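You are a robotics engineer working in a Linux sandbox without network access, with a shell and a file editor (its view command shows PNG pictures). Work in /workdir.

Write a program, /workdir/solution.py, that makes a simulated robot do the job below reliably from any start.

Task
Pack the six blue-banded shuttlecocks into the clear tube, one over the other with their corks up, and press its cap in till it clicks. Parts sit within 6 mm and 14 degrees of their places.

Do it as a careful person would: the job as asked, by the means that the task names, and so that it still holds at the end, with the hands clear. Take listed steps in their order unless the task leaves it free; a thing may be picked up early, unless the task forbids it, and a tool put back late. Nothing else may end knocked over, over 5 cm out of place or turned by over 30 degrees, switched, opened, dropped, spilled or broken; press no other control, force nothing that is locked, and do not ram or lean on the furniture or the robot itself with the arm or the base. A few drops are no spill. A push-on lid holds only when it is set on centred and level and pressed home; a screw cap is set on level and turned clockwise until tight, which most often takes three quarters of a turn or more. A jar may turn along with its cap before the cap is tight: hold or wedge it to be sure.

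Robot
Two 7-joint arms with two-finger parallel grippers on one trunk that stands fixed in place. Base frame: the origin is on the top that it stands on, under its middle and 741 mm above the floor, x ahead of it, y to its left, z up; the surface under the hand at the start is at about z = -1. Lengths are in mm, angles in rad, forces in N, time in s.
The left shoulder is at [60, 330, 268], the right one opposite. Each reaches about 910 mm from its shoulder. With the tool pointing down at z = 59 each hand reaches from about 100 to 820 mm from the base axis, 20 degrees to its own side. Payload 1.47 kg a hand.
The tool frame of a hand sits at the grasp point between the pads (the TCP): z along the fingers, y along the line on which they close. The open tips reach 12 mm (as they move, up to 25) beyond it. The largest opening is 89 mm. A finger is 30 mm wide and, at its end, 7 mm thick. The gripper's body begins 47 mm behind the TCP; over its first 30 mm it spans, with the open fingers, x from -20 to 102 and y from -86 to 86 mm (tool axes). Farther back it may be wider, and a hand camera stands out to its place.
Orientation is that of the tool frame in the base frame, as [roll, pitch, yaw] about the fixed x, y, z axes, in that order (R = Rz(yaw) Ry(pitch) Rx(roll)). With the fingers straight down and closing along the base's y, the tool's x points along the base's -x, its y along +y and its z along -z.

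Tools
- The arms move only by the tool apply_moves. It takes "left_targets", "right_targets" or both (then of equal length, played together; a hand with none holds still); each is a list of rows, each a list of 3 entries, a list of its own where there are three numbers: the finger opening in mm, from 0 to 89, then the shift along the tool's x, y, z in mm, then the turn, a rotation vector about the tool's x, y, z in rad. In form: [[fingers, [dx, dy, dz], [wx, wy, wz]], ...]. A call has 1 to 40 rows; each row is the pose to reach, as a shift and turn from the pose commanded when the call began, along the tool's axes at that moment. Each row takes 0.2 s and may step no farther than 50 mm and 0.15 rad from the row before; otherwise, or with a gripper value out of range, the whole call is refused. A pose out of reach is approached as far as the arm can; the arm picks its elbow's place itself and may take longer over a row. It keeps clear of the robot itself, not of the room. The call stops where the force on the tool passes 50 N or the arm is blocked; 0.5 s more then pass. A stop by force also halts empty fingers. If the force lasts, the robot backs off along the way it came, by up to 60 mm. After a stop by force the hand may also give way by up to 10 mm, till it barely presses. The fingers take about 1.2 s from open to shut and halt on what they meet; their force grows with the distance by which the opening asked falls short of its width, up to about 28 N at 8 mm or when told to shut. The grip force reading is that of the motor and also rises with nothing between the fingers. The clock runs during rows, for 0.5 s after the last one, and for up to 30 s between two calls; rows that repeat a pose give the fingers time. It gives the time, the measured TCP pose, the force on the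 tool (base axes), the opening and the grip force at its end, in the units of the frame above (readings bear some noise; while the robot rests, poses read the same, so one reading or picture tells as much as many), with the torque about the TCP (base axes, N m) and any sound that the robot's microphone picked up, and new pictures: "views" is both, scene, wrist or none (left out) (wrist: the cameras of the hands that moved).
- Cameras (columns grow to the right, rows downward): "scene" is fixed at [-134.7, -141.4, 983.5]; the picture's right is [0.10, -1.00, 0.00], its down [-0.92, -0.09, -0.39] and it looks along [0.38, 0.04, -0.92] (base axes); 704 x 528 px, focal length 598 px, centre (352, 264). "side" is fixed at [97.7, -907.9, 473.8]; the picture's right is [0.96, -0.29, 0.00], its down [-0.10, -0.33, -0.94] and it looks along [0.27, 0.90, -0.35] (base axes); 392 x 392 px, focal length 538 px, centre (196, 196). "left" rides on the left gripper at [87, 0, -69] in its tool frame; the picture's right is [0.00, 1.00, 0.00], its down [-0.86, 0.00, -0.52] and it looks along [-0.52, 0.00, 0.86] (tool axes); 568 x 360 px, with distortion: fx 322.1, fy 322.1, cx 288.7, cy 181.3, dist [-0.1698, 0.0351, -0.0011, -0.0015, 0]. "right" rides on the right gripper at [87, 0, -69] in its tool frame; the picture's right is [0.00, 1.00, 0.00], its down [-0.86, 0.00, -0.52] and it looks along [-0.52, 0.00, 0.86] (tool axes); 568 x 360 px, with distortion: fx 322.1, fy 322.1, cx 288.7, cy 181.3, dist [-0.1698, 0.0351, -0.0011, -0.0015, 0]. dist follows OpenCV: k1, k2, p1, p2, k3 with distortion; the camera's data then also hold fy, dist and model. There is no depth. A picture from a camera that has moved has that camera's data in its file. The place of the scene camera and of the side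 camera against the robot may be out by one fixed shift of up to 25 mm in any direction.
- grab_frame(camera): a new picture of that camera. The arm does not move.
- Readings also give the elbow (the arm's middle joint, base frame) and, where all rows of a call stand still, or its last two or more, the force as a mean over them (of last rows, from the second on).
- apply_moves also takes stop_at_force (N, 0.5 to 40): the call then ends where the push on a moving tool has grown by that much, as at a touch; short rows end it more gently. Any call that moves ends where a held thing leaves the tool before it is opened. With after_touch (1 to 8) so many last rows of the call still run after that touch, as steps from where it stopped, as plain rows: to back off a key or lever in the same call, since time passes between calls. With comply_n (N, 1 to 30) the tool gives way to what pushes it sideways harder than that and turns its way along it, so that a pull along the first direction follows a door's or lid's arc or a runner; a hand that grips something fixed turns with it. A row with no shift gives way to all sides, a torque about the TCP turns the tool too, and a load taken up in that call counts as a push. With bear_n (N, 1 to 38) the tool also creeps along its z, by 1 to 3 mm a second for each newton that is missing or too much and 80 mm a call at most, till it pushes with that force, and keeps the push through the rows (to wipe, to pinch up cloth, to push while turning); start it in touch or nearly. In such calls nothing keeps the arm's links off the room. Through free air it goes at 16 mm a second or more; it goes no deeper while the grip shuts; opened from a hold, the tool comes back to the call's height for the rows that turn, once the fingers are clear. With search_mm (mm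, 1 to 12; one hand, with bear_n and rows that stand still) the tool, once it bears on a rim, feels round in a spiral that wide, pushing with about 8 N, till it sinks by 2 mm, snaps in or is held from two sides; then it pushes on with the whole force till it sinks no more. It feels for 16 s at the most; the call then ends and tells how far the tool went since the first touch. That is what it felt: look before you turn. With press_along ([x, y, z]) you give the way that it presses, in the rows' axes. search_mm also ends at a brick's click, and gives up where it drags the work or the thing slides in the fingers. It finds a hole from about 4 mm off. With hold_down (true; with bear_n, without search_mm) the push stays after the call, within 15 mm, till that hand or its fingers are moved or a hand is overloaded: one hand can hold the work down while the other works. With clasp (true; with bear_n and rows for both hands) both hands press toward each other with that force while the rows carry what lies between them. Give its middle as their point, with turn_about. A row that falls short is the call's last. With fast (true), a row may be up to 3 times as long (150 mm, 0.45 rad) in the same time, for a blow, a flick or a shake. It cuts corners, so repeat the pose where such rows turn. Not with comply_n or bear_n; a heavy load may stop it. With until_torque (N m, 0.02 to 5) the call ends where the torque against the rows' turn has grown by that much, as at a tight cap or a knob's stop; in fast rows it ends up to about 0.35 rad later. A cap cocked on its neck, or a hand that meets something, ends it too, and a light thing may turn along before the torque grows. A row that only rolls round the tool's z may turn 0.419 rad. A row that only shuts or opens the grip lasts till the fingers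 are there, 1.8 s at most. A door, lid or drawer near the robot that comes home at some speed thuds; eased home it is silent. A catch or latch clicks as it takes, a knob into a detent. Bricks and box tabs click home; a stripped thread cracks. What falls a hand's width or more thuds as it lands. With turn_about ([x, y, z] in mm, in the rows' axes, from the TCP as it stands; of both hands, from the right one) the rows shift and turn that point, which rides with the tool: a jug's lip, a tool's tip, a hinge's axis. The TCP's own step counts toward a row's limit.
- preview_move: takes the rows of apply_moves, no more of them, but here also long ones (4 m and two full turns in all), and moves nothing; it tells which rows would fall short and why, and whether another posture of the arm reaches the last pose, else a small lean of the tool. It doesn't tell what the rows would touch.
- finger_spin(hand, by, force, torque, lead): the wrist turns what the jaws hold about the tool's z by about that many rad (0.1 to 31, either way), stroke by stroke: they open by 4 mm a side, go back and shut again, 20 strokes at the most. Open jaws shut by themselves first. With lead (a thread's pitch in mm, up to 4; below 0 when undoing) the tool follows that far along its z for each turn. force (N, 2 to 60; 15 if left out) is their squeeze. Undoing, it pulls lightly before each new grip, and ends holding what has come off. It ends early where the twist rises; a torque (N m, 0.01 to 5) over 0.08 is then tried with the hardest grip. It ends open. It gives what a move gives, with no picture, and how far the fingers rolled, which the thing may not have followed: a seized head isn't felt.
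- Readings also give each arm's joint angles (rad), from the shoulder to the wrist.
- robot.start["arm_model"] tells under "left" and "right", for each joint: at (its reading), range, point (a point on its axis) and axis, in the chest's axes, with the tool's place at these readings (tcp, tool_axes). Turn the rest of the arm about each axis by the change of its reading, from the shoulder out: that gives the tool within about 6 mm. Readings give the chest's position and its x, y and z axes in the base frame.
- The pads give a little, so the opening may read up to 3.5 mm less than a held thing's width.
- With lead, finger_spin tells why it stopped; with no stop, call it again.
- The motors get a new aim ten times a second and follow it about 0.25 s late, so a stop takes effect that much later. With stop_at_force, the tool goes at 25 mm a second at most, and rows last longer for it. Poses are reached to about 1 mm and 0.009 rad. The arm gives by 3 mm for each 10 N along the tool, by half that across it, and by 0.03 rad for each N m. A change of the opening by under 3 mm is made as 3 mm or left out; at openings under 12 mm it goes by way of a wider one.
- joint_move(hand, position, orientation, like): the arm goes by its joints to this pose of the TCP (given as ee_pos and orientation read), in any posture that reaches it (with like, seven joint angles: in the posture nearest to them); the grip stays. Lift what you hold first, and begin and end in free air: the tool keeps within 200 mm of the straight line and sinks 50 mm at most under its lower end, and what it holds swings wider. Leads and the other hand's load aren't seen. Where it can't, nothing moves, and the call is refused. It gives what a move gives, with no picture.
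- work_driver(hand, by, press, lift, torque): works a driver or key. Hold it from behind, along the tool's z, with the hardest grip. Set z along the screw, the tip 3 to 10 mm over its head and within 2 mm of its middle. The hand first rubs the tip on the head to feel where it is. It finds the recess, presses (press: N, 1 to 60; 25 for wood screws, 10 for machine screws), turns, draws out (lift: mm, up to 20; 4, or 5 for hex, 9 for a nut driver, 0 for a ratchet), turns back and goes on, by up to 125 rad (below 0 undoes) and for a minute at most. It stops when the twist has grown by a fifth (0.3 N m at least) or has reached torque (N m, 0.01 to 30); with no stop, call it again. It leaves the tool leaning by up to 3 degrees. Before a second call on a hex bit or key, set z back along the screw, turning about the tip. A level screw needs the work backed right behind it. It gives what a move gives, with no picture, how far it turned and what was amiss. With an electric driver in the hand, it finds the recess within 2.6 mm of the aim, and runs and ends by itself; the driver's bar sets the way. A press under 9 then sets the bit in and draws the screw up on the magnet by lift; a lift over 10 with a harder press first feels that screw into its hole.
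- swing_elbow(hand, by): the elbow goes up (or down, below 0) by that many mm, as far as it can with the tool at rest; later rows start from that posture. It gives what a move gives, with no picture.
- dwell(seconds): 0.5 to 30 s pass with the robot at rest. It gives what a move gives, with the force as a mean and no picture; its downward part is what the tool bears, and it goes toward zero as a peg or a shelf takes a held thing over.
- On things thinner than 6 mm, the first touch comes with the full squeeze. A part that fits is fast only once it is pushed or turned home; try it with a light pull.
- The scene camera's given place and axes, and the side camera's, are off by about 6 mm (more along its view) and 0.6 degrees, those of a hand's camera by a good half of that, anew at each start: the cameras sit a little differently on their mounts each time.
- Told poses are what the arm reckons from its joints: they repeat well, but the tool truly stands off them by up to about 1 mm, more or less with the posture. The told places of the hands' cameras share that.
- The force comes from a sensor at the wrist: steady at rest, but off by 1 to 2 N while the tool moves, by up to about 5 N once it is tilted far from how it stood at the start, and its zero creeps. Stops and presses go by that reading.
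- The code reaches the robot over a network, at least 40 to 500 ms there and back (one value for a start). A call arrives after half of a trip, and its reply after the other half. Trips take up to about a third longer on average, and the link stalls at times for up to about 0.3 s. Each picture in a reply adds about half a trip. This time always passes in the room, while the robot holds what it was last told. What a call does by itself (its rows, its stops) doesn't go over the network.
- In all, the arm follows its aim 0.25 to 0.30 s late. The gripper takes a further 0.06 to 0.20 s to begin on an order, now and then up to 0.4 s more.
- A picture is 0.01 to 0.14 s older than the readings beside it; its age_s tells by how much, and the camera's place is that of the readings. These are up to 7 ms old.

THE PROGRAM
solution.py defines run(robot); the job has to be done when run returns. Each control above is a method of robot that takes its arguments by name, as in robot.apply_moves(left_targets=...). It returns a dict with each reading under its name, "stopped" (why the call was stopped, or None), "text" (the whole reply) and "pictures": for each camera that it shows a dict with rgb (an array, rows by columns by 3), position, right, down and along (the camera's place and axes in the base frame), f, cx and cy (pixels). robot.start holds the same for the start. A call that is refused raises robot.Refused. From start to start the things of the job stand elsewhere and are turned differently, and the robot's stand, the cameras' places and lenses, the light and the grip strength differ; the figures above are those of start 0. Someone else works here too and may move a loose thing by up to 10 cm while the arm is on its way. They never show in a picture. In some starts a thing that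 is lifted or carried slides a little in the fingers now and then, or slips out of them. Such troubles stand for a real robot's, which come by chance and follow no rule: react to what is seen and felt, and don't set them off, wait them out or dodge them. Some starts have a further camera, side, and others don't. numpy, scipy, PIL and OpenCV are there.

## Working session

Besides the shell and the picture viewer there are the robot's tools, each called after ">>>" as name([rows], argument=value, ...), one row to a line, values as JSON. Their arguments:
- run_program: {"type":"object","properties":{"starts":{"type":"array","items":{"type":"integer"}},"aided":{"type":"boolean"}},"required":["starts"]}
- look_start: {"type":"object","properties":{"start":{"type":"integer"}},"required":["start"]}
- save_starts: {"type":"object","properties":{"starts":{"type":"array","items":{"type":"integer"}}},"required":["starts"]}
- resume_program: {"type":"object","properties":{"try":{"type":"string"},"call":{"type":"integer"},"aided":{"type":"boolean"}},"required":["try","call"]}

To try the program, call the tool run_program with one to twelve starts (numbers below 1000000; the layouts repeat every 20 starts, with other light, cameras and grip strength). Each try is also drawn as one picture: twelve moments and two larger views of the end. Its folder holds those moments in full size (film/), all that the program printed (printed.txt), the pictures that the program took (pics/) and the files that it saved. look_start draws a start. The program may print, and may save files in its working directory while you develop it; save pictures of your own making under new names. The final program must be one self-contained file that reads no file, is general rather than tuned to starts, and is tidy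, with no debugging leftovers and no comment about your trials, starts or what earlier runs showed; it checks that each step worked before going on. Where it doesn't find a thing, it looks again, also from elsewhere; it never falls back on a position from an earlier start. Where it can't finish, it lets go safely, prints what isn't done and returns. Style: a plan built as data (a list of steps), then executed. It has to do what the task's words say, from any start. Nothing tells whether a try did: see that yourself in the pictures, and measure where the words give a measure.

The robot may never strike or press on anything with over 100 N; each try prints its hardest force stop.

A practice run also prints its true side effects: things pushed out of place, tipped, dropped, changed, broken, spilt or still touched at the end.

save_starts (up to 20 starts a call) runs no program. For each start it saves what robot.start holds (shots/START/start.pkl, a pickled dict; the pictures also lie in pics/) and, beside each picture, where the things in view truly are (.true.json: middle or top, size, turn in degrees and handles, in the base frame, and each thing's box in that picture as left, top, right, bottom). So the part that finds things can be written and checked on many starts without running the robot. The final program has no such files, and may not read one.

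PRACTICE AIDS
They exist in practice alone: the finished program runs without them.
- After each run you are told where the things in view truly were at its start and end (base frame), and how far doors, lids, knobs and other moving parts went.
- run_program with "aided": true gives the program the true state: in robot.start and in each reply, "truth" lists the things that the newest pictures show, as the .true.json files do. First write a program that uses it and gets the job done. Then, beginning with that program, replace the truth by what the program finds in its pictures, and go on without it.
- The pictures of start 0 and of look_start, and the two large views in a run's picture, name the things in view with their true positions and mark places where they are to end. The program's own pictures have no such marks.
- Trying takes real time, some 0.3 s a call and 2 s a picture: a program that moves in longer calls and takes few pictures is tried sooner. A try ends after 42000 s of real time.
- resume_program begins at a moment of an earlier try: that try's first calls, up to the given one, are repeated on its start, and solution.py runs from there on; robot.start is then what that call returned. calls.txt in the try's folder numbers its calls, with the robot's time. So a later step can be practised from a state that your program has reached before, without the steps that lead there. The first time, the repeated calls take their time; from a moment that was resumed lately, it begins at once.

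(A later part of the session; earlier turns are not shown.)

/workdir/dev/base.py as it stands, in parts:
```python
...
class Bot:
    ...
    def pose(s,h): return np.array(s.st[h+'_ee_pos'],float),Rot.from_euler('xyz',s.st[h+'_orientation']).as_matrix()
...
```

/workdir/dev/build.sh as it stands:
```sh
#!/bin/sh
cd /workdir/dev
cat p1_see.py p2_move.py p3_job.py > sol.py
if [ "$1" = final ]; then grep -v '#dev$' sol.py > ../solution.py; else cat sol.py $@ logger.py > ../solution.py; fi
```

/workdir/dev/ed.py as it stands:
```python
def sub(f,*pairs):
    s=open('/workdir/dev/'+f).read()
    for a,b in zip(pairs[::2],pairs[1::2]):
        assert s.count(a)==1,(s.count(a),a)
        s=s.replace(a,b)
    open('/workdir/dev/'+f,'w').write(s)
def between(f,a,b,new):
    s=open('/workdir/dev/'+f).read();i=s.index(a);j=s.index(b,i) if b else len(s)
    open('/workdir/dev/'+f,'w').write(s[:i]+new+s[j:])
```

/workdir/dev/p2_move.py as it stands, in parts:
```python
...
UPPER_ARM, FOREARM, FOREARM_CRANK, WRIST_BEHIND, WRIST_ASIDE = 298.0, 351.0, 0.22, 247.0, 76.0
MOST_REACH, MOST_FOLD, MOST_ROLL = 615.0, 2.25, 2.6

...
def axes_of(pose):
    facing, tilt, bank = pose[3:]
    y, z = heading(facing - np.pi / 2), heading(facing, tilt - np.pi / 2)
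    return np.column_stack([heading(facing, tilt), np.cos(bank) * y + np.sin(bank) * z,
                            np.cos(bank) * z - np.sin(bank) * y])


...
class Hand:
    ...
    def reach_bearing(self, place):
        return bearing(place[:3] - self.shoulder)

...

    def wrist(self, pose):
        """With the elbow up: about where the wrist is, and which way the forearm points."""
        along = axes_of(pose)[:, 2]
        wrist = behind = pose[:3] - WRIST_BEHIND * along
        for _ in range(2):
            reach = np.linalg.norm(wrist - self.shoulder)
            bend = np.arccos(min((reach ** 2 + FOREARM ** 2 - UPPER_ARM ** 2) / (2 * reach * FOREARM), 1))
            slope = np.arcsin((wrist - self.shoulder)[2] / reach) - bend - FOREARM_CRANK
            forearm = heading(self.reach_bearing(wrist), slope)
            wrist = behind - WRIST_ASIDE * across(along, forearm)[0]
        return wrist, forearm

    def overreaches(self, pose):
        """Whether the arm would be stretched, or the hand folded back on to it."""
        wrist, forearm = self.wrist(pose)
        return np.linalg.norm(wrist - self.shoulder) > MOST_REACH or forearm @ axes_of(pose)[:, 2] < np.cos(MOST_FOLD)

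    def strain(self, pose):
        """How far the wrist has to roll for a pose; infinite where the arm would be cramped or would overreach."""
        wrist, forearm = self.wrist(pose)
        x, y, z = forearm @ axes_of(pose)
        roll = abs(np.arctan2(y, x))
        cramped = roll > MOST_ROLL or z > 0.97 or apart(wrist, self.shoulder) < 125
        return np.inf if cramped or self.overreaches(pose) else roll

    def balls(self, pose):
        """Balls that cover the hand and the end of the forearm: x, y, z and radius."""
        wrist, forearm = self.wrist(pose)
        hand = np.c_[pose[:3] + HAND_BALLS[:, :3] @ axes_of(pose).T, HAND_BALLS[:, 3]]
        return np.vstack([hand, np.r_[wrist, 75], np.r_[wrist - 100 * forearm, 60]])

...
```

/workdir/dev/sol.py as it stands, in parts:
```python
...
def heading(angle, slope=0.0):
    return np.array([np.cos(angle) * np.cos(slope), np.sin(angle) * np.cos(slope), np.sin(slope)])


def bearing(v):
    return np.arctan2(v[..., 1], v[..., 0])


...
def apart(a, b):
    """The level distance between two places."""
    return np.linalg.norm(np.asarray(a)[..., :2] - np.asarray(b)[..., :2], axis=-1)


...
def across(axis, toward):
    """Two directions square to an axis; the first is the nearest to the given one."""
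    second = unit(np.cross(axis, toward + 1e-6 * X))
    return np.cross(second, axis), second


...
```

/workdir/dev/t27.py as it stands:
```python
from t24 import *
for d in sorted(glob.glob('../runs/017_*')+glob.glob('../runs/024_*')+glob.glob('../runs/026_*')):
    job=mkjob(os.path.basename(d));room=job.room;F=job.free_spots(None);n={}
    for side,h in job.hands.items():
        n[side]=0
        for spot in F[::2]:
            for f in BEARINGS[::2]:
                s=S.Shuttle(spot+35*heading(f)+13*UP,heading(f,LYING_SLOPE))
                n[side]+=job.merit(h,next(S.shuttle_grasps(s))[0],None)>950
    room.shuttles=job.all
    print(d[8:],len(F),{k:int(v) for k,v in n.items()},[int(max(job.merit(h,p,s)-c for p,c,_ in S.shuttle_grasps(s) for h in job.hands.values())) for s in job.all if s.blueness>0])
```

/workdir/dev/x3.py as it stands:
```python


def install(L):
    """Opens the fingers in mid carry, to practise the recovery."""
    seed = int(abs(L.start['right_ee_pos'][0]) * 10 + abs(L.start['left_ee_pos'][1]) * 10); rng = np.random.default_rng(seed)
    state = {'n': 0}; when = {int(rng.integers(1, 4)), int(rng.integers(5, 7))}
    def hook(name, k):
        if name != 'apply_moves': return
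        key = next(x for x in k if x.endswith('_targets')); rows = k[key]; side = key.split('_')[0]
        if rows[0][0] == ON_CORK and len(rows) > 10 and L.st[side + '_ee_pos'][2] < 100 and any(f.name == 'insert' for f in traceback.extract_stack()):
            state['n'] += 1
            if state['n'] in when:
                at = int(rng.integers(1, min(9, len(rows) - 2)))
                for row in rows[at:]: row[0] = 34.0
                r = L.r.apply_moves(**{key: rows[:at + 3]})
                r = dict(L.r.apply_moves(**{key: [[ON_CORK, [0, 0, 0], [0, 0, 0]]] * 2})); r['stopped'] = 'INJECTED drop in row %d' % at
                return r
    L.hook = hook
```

```bash
cd /workdir/dev; python - <<'P'
from ed import *
between('p2_move.py','    def wrist(','    def balls(','''    def wrist(self, pose):
        """With the elbow up: about where the wrist is, which way the forearm points, and which way the wrist bends."""
        camera_side, _, along = axes_of(pose).T
        wrist = behind = pose[:3] - WRIST_BEHIND * along
        for _ in range(2):
            reach, outward = np.linalg.norm(wrist - self.shoulder), self.reach_bearing(wrist)
            dip = np.arccos(min((reach ** 2 + FOREARM ** 2 - UPPER_ARM ** 2) / (2 * reach * FOREARM), 1))
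            forearm = heading(outward, np.arcsin((wrist - self.shoulder)[2] / reach) - dip - FOREARM_CRANK)
            bend = -1 if forearm @ camera_side < 0 and np.cos(pose[3] - outward) > 0.6 else 1
            wrist = behind - bend * WRIST_ASIDE * across(along, forearm)[0]
        return wrist, forearm, bend

    def overreaches(self, pose):
        """Whether the arm would be stretched, or the hand folded back on to it."""
        wrist, forearm, _ = self.wrist(pose)
        return np.linalg.norm(wrist - self.shoulder) > MOST_REACH or forearm @ axes_of(pose)[:, 2] < np.cos(MOST_FOLD)

    def strain(self, pose):
        """How far the wrist has to roll for a pose; infinite where the arm would be cramped or would overreach."""
        wrist, forearm, bend = self.wrist(pose)
        roll = abs(bearing(bend * forearm @ axes_of(pose)))
        cramped = roll > MOST_ROLL or apart(wrist, self.shoulder) < (125 if bend > 0 else 210)
        return np.inf if cramped or self.overreaches(pose) else roll

''')
sub('p2_move.py','''        wrist, forearm = self.wrist(pose)
        hand =''','''        wrist, forearm, _ = self.wrist(pose)
        hand =''','2.25, 2.6','2.25, 2.5')
P
./build.sh x3.py; python t27.py | cut -c1-50 | paste - - -; grep -h "take/grip.* t0.9" ../runs/02[56]*/full.txt | cut -c1-150
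```

```text
017_start10 8 {'left': 1, 'right': 0} [1006, 1011,	017_start11 12 {'left': 0, 'right': 3} [1006, 1005	017_start12 10 {'left': 0, 'right': 0} [1021, 999,
017_start13 14 {'left': 1, 'right': 0} [1005, 1006	017_start6 9 {'left': 0, 'right': 0} [989, 991, 10	017_start8 11 {'left': 1, 'right': 0} [996, 1006, 
017_start9 10 {'left': 2, 'right': 1} [1020, 1009,	024_start14 9 {'left': 2, 'right': 2} [1024, 1024,	024_start15 11 {'left': 0, 'right': 1} [1006, 1022
024_start16 7 {'left': 0, 'right': 2} [1006, 1007,	024_start17 10 {'left': 0, 'right': 0} [993, 1006,	024_start18 13 {'left': 1, 'right': 0} [1005, 1006
024_start19 10 {'left': 2, 'right': 0} [995, 1006,	024_start28 10 {'left': 1, 'right': 0} [1006, 994,	024_start33 15 {'left': 2, 'right': 0} [1005, 1006
026_start18 13 {'left': 1, 'right': 0} [1005, 1006	026_start21 10 {'left': 0, 'right': 0} [990, 1006,	026_start23 12 {'left': 2, 'right': 2} [1006, 1009
026_start24 12 {'left': 1, 'right': 1} [1006, 989,	026_start26 9 {'left': 0, 'right': 0} [989, 991, 1	026_start27 7 {'left': 0, 'right': 0} [1024, 1021,
   # 178 363.7 take/grip l [229.4, 115.2, 20.9] f-2.08 t0.95 F [0.5, -0.1, 0.0] w 26.0 q [ 1.2  0.3 -0.9  2.8  1.3  1.2 -3. ] 
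   # 178 353.5 take/grip l [322.4, 62.5, 19.6] f0.50 t0.95 F [-1.6, -1.2, 0.0] w 26.9 q [-0.7 -0.8  2.1  2.5 -0.4  0.5  2.3] 
   # 225 456.6 take/grip l [243.2, -2.5, 20.3] f-2.08 t0.96 F [0.8, 0.3, -1.3] w 25.9 q [ 1.   0.3 -0.3  2.6  1.6  1.  -2.8] 
   # 169 345.4 take/grip r [478.6, -247.9, 23.2] f1.85 t0.95 F [0.2, 0.4, 0.0] w 25.9 q [ 0.3  0.7 -0.5  2.   1.1  1.4 -2.8] 
   # 150 364.8 take/grip l [488.0, 324.7, 19.2] f0.45 t0.95 F [-0.3, 0.1, -0.1] w 26.1 q [-1.5 -1.5  1.9  2.8 -0.4 -0.8  2. ] 
   # 177 446.2 take/grip l [488.9, 326.2, 19.1] f0.45 t0.95 F [-0.5, 0.3, 0.0] w 26.1 q [-0.2  0.3  0.4  2.6 -2.3  0.8  2.9] ['hardest press of base, 
   # 207 436.9 take/grip r [198.7, 84.1, 25.4] f1.84 t0.94 F [-0.8, -0.4, 1.2] w 26.0 q [-0.   0.9  0.7  2.7 -0.8 -0.6 -0.7] 
```

>>> run_program(starts=[18,21,26,29,30,31], aided=true)

```text
start 18: the program ran to its end; ended at 638 s after 299 calls; force stops 0; side effects: none; picture: runs/027_start18/film.png
truly, at the start (base frame, mm): 
truly, at the end (base frame, mm): blue-banded shuttlecock middle [375.0, -23.0, 75.0], turned -127.0 degrees; blue-banded shuttlecock middle [372.0, -25.0, 175.0], turned 14.0 degrees; blue-banded shuttlecock middle [375.0, -24.0, 100.0], turned 49.0 degrees; blue-banded shuttlecock middle [373.0, -25.0, 150.0], turned -63.0 degrees; blue-banded shuttlecock middle [374.0, -24.0, 51.0], turned -159.0 degrees; blue-banded shuttlecock middle [374.0, -24.0, 125.0], turned -66.0 degrees; blue tube cap middle [374.0, -24.0, 237.0], turned -108.0 degrees; leaflet middle [503.0, 553.0, 129.0], turned -81.0 degrees; bare shuttlecock head middle [267.0, 516.0, 49.0], turned -81.0 degrees; flight feather middle [304.0, 414.0, 33.0], turned 9.0 degrees; flight feather middle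 [308.0, 382.0, 33.0], turned 9.0 degrees; flight feather middle [244.0, 403.0, 33.0], turned 9.0 degrees; flight feather middle [314.0, 351.0, 33.0], turned 9.0 degrees; flight feather middle [249.0, 371.0, 33.0], turned 9.0 degrees; flight feather middle [255.0, 341.0, 33.0], turned 9.0 degrees; flight feather middle [318.0, 319.0, 33.0], turned 9.0 degrees
pack shuttlecock 2: INJECTED drop in row 3
pack shuttlecock 4: INJECTED drop in row 2
pack shuttlecock 5: a shuttlecock is not where it was
Done: the shuttlecocks are packed and the cap has clicked home.

start 21: the program ran to its end; ended at 834 s after 354 calls; force stops 0; side effects: none; picture: runs/027_start21/film.png
truly, at the start (base frame, mm): 
truly, at the end (base frame, mm): blue-banded shuttlecock middle [310.0, -139.0, 74.0], turned -161.0 degrees; blue-banded shuttlecock middle [310.0, -138.0, 149.0], turned -69.0 degrees; blue-banded shuttlecock middle [311.0, -138.0, 124.0], turned 7.0 degrees; blue-banded shuttlecock middle [310.0, -138.0, 99.0], turned 67.0 degrees; blue-banded shuttlecock middle [310.0, -138.0, 50.0], turned -158.0 degrees; blue-banded shuttlecock middle [400.0, 88.0, 15.0], turned 69.0 degrees; blue tube cap middle [184.0, -114.0, 9.0], turned 125.0 degrees; bare shuttlecock head middle [416.0, 402.0, 48.0], turned -103.0 degrees; spoilt feather middle [394.0, -625.0, 11.0], turned -103.0 degrees; spoilt feather middle [417.0, -635.0, 11.0], turned -100.0 degrees; waste tray middle [422.0, -647.0, 23.0], turned -103.0 degrees; flight feather middle [352.0, 306.0, 32.0], turned -13.0 degrees; spoilt feather middle [432.0, -643.0, 11.0], turned -103.0 degrees; green-banded shuttlecock middle [176.0, -338.0, 38.0], turned 132.0 degrees; flight feather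 middle [412.0, 293.0, 32.0], turned -13.0 degrees; spoilt feather middle [454.0, -652.0, 11.0], turned -100.0 degrees
pack shuttlecock 1: INJECTED drop in row 2
pack shuttlecock 5: INJECTED drop in row 4
pack shuttlecock 6: stopped in row 3 (right hand): the arm was blocked (forearm on something outside); the commanded pose is now t
pack shuttlecock 6: stopped in row 5 (right hand): the held thing left the tool; the commanded pose is now the measured one
pack shuttlecock 6: stopped in row 29 (right hand): the arm was blocked; the commanded pose is now the measured one
pack shuttlecock 6: the stack does not grow
pack shuttlecock 6: stopped in row 26 (right hand): the arm was blocked (forearm on something outside); the commanded pose is now 
Not done: pack shuttlecock 6; check the stack; straighten the stack; set the cap on the tube; press the cap in; take the hands awa

start 26: the program ran to its end; ended at 426 s after 210 calls; force stops 0; side effects: none; picture: runs/027_start26/film.png
truly, at the start (base frame, mm): 
truly, at the end (base frame, mm): blue-banded shuttlecock middle [291.0, -170.0, 70.0], turned -132.0 degrees; blue-banded shuttlecock middle [292.0, -174.0, 144.0], turned -84.0 degrees; blue-banded shuttlecock middle [569.0, 72.0, 10.0], turned 60.0 degrees; blue-banded shuttlecock middle [292.0, -171.0, 94.0], turned 81.0 degrees; blue-banded shuttlecock middle [291.0, -169.0, 45.0], turned -130.0 degrees; blue-banded shuttlecock middle [292.0, -172.0, 119.0], turned -45.0 degrees; blue tube cap middle [109.0, -25.0, 4.0], turned 43.0 degrees; bare shuttlecock head middle [392.0, 370.0, 43.0], turned -103.0 degrees; spoilt feather middle [378.0, -657.0, 6.0], turned -103.0 degrees; leaflet middle [464.0, -268.0, 123.0], turned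 -104.0 degrees; green-banded shuttlecock middle [158.0, -371.0, 33.0], turned 132.0 degrees; waste tray middle [407.0, -679.0, 18.0], turned -103.0 degrees
pack shuttlecock 1: INJECTED drop in row 5
pack shuttlecock 4: INJECTED drop in row 7
pack shuttlecock 6: the hand met something on its way
pack shuttlecock 6: the hand met something on its way
pack shuttlecock 6: the hand met something on its way
pack shuttlecock 6: a pose is out of reach
pack shuttlecock 6: a pose is out of reach
Not done: pack shuttlecock 6; check the stack; straighten the stack; set the cap on the tube; press the cap in; take the hands awa

start 29: the program ran to its end; ended at 617 s after 260 calls; force stops 0; side effects: none; picture: runs/027_start29/film.png
truly, at the start (base frame, mm): 
truly, at the end (base frame, mm): 
pack shuttlecock 2: INJECTED drop in row 1
pack shuttlecock 4: INJECTED drop in row 3
pack shuttlecock 6: no hand has room to get there
pack shuttlecock 6: no hand has room to get there
pack shuttlecock 6: a pose is out of reach
pack shuttlecock 6: a pose is out of reach
pack shuttlecock 6: a pose is out of reach
Not done: pack shuttlecock 6; check the stack; straighten the stack; set the cap on the tube; press the cap in; take the hands awa

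start 30: the program ran to its end; ended at 459 s after 229 calls; force stops 0; side effects: none; picture: runs/027_start30/film.png
truly, at the start (base frame, mm): 
truly, at the end (base frame, mm): blue-banded shuttlecock middle [368.0, -49.0, 53.0], turned -89.0 degrees; blue-banded shuttlecock middle [370.0, -48.0, 128.0], turned -155.0 degrees; blue-banded shuttlecock middle [369.0, -48.0, 178.0], turned 35.0 degrees; blue-banded shuttlecock middle [369.0, -48.0, 103.0], turned 117.0 degrees; blue-banded shuttlecock middle [369.0, -48.0, 78.0], turned -123.0 degrees; blue-banded shuttlecock middle [370.0, -48.0, 153.0], turned -77.0 degrees; blue tube cap middle [369.0, -47.0, 239.0], turned 116.0 degrees; bare shuttlecock head middle [289.0, 497.0, 52.0], turned -84.0 degrees; leaflet middle [527.0, 523.0, 131.0], turned -84.0 degrees; flight feather middle [321.0, 394.0, 36.0], turned 6.0 degrees; flight feather middle [261.0, 386.0, 36.0], turned 6.0 degrees; flight feather middle [324.0, 362.0, 36.0], turned 6.0 degrees; flight feather middle [264.0, 354.0, 36.0], turned 6.0 degrees; flight feather middle [328.0, 330.0, 36.0], turned 6.0 degrees; flight feather middle [269.0, 324.0, 36.0], turned 6.0 degrees; flight feather middle [331.0, 298.0, 36.0], turned 6.0 degrees
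pack shuttlecock 1: INJECTED drop in row 2
pack shuttlecock 4: INJECTED drop in row 5
Done: the shuttlecocks are packed and the cap has clicked home.

start 31: the program ran to its end; ended at 519 s after 258 calls; force stops 0; side effects: none; picture: runs/027_start31/film.png
truly, at the start (base frame, mm): 
truly, at the end (base frame, mm): blue-banded shuttlecock middle [370.0, -19.0, 72.0], turned -117.0 degrees; blue-banded shuttlecock middle [370.0, -19.0, 147.0], turned -42.0 degrees; blue-banded shuttlecock middle [370.0, -18.0, 122.0], turned 19.0 degrees; blue-banded shuttlecock middle [370.0, -18.0, 97.0], turned 110.0 degrees; blue-banded shuttlecock middle [371.0, -19.0, 47.0], turned -74.0 degrees; blue-banded shuttlecock middle [370.0, -20.0, 172.0], turned 17.0 degrees; blue tube cap middle [372.0, -21.0, 233.0], turned 161.0 degrees; bare shuttlecock head middle [293.0, 524.0, 46.0], turned -84.0 degrees; leaflet middle [531.0, 549.0, 125.0], turned -84.0 degrees; flight feather middle [325.0, 420.0, 29.0], turned 6.0 degrees; flight feather middle [264.0, 413.0, 29.0], turned 6.0 degrees; flight feather middle [327.0, 388.0, 29.0], turned 6.0 degrees; flight feather middle [268.0, 381.0, 29.0], turned 6.0 degrees; flight feather middle [332.0, 357.0, 29.0], turned 6.0 degrees; flight feather middle [272.0, 350.0, 29.0], turned 6.0 degrees; flight feather middle [334.0, 325.0, 29.0], turned 6.0 degrees
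pack shuttlecock 1: INJECTED drop in row 1
pack shuttlecock 4: INJECTED drop in row 6
Done: the shuttlecocks are packed and the cap has clicked home.
```

```bash
cd /workdir/dev && cat build.sh && wc -l p1_see.py p2_move.py p3_job.py && cat p2_move.py
```

```text
#!/bin/sh
cd /workdir/dev
cat p1_see.py p2_move.py p3_job.py > sol.py
if [ "$1" = final ]; then grep -v '#dev$' sol.py > ../solution.py; else cat sol.py $@ logger.py > ../solution.py; fi
  472 p1_see.py
  206 p2_move.py
  504 p3_job.py
 1182 total


# ---------------------------------------------------------------- the arms

# Balls that cover a hand, in the tool's frame: x, y, z and radius.
HAND_BALLS = np.array([(0, -26, 10, 15), (0, 26, 10, 15), (0, -36, -25, 18), (0, 36, -25, 18), (0, -52, -65, 26),
                       (0, 52, -65, 26), (0, 0, -80, 40), (0, 0, -115, 58), (0, 0, -175, 50), (0, 0, -240, 55),
                       (55, 0, -90, 25), (87, 0, -69, 24)], float)
UPPER_ARM, FOREARM, FOREARM_CRANK, WRIST_BEHIND, WRIST_ASIDE = 298.0, 351.0, 0.22, 247.0, 76.0
MOST_REACH, MOST_FOLD, MOST_ROLL = 615.0, 2.25, 2.5


class Setback(Exception):
    """A step went wrong; it may be tried again after a new look."""


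def pose_of(place, facing, tilt=0.0, bank=0.0):
    """A pose: the TCP's place, the bearing of the camera's side, and the fingers' lean toward it and sideways."""
    return np.r_[place, facing, tilt, bank]


def axes_of(pose):
    facing, tilt, bank = pose[3:]
    y, z = heading(facing - np.pi / 2), heading(facing, tilt - np.pi / 2)
    return np.column_stack([heading(facing, tilt), np.cos(bank) * y + np.sin(bank) * z,
                            np.cos(bank) * z - np.sin(bank) * y])


def angles_of(axes):
    return bearing(axes[:, 0]), np.arcsin(axes[2, 0]), np.arctan2(*-axes[2, 1:])


def pose_with(point, place, *angles):
    """The pose that brings a point of the tool's frame to a place."""
    return pose_of(place - axes_of(pose_of(place, *angles)) @ point, *angles)


def shifted(pose, by):
    return pose_of(pose[:3] + by, *pose[3:])


def raised(pose, by):
    return shifted(pose, by * UP)


def drawn_back(pose, by):
    return pose_with(by * UP, pose[:3], *pose[3:])


class Hand:
    def __init__(self, robot, side, sounds):
        self.robot, self.side, self.sounds = robot, side, sounds
        model = robot.start["arm_model"][side]
        self.shoulder = np.add(model["point"][1], robot.start["chest position"])
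        self.mounts = []
        roll = robot.start[f"{side}_joint angles"][6] * np.sign(model["axis"][6][2])
        self.note(robot.start, self.reach_bearing(robot.start[f"{side}_ee_pos"]) + roll)
        self.opening = min(self.width, 89.0)

    def note(self, reply, facing):
        self.place = np.array(reply[f"{self.side}_ee_pos"], float)
        self.axes = Rotation.from_euler("xyz", reply[f"{self.side}_orientation"]).as_matrix()
        self.width = float(reply[f"{self.side}_gripper_width"])
        self.sounds += [line for line in reply["text"].splitlines() if line.startswith("heard")]
        self.pose = pose_of(self.place, *angles_of(self.axes))
        self.pose[3] = facing + wrap(self.pose[3] - facing)

    @property
    def holds(self):
        return self.width > self.opening + 2

    def reach_bearing(self, place):
        return bearing(place[:3] - self.shoulder)

    def unwound(self, pose):
        """The same pose, with its facing counted from the middle of the wrist's range."""
        middle = self.reach_bearing(pose)
        return pose_of(pose[:3], middle + wrap(pose[3] - middle), *pose[4:])

    def wrist(self, pose):
        """With the elbow up: about where the wrist is, which way the forearm points, and which way the wrist bends."""
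        camera_side, _, along = axes_of(pose).T
        wrist = behind = pose[:3] - WRIST_BEHIND * along
        for _ in range(2):
            reach, outward = np.linalg.norm(wrist - self.shoulder), self.reach_bearing(wrist)
            dip = np.arccos(min((reach ** 2 + FOREARM ** 2 - UPPER_ARM ** 2) / (2 * reach * FOREARM), 1))
            forearm = heading(outward, np.arcsin((wrist - self.shoulder)[2] / reach) - dip - FOREARM_CRANK)
            bend = -1 if forearm @ camera_side < 0 and np.cos(pose[3] - outward) > 0.6 else 1
            wrist = behind - bend * WRIST_ASIDE * across(along, forearm)[0]
        return wrist, forearm, bend

    def overreaches(self, pose):
        """Whether the arm would be stretched, or the hand folded back on to it."""
        wrist, forearm, _ = self.wrist(pose)
        return np.linalg.norm(wrist - self.shoulder) > MOST_REACH or forearm @ axes_of(pose)[:, 2] < np.cos(MOST_FOLD)

    def strain(self, pose):
        """How far the wrist has to roll for a pose; infinite where the arm would be cramped or would overreach."""
        wrist, forearm, bend = self.wrist(pose)
        roll = abs(bearing(bend * forearm @ axes_of(pose)))
        cramped = roll > MOST_ROLL or apart(wrist, self.shoulder) < (125 if bend > 0 else 210)
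        return np.inf if cramped or self.overreaches(pose) else roll

    def balls(self, pose):
        """Balls that cover the hand and the end of the forearm: x, y, z and radius."""
        wrist, forearm, _ = self.wrist(pose)
        hand = np.c_[pose[:3] + HAND_BALLS[:, :3] @ axes_of(pose).T, HAND_BALLS[:, 3]]
        return np.vstack([hand, np.r_[wrist, 75], np.r_[wrist - 100 * forearm, 60]])

    def way(self, poses, step, swing):
        """Poses a row apart through the given ones, on arcs round the shoulder, with a rest at each."""
        way = [self.pose]
        for goal in map(self.unwound, poses):
            ends = np.array([[apart(p, self.shoulder), self.reach_bearing(p), *p[2:]] for p in (way[-1], goal)])
            change = (ends[1] - ends[0]) * [1, ends[:, 0].max(), 1, 1, 1, 1]
            count = int(max(np.linalg.norm(change[:3]) / step, np.linalg.norm(change[3:]) / swing)) + 1
            way += [np.r_[(self.shoulder + radius * heading(angle))[:2], rest]
                    for radius, angle, *rest in np.linspace(*ends, count + 1)[1:]] + [goal]
        return way[1:]

    def targets(self, way):
        rows = [[float(self.opening), ((pose[:3] - self.place) @ self.axes).tolist(),
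                 turn_of(self.axes.T @ axes_of(pose)).tolist()] for pose in way]
        return {f"{self.side}_targets": rows}

    def reaches(self, *poses):
        return "would fall short" not in self.robot.preview_move(**self.targets(self.way(poses, 120, 0.6)))["text"]

    def move(self, *poses, step=40.0, **options):
        """Goes through the poses and returns the last reply. Any stop but a touch that was asked for is a setback."""
        way = self.way(poses, step, 0.13)
        for part in np.array_split(way, (len(way) + 39) // 40):
            reply = self.robot.apply_moves(**self.targets(part), **options)
            self.note(reply, (part[:, 3].min() + part[:, 3].max()) / 2)
            if reply["stopped"] and "as was asked" in reply["stopped"]:
                break
            if reply["stopped"] or "out of reach" in reply["text"]:
                raise Setback(reply["stopped"] or "a pose is out of reach")
        return reply

    def creep(self, *poses):
        """Goes slowly through poses that leave little room."""
        if self.move(*poses, step=5, stop_at_force=6)["stopped"]:
            raise Setback("the hand met something on its way")

    def grip(self, opening):
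        self.opening = opening
        still = [float(opening), [0, 0, 0], [0, 0, 0]]
        self.note(self.robot.apply_moves(**{f"{self.side}_targets": [still, still]}), self.pose[3])

    def look(self):
        """A view from the hand's camera, set right by the fingers in its first pictures."""
        picture = self.robot.grab_frame(camera=self.side)["pictures"][self.side]
        if len(self.mounts) < 3 and not self.holds:
            mount = fit_mount(View(picture), self.place, self.axes, self.width)
            self.mounts += [] if mount is None else [mount]
            print("      mount", mount)  #dev
        view = View(picture, self.axes @ np.median(self.mounts or [np.zeros(3)], axis=0))
        inner, tip = self.width / 2 - 1, fingertip(self.width) + 2
        finger = np.array([(x, inner + y, z) for x in (-17, 16) for y, z in ((0, tip), (10, tip), (0, -45), (32, -45))])
        for side in (1, -1):
            view.hide(self.place + (finger * [1, side, 1]) @ self.axes.T)
        return view


# ---------------------------------------------------------------- the room

BOARD_SLOPE, BOARD_HEIGHT = 1.0, 245.0
# The robot's camera post as upright columns: x, y, radius and top.
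POST = [(0, 0, 52, 62), (35, 3, 44, 100), (-30, 0, 45, 900)]


class Room:
    """What stands on the table, as last seen."""

    def __init__(self, rim, views, shoulders):
        self.rim, self.table = rim, rim[2] - TUBE_HEIGHT
        self.shuttles, self.cap = [], None
        self.open_table = find_open_table(views, self.table)
        self.fixtures = POST + [(*rim[:2], 38, rim[2] + 2), (*rim[:2], 45, self.table + 78)]
        self.fixtures += [(*shoulder[:2], *size) for shoulder in shoulders for size in ((64, 20), (52, 340))]

    def is_open(self, place):
        """Whether a loose thing can be at this place."""
        return self.open_table[cell_of(place)] > 5 and all(apart(place, fixed) > fixed[2] for fixed in self.fixtures)

    def columns(self, without):
        columns = list(self.fixtures)
        for shuttle in self.shuttles:
            if shuttle is not without:
                columns += [(*shuttle.at(height)[:2], radius, shuttle.at(height)[2] + radius)
                            for height, radius in ((0, 15), (-30, 22), (-60, 33))]
        if self.cap is not None and self.cap is not without:
            columns.append((*self.cap[:2], CAP_RADIUS, self.cap[2] + KNOB_TOP))
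        return np.array(columns)

    def clearance(self, balls, without):
        """The least gap between the balls and anything in the room but the table and one thing."""
        columns = self.columns(without)
        beside = apart(balls[:, None], columns) - columns[:, 2]
        above = balls[:, 2:3] - columns[:, 3]
        to_columns = np.hypot(np.maximum(beside, 0), np.maximum(above, 0)).min(axis=1)
        height = balls[:, 2] - self.table
        to_boards = np.maximum(height * np.cos(BOARD_SLOPE) + self.open_table[cell_of(balls)] * np.sin(BOARD_SLOPE),
                               height - BOARD_HEIGHT)
        return np.min(np.minimum(to_columns, to_boards) - balls[:, 3])
```

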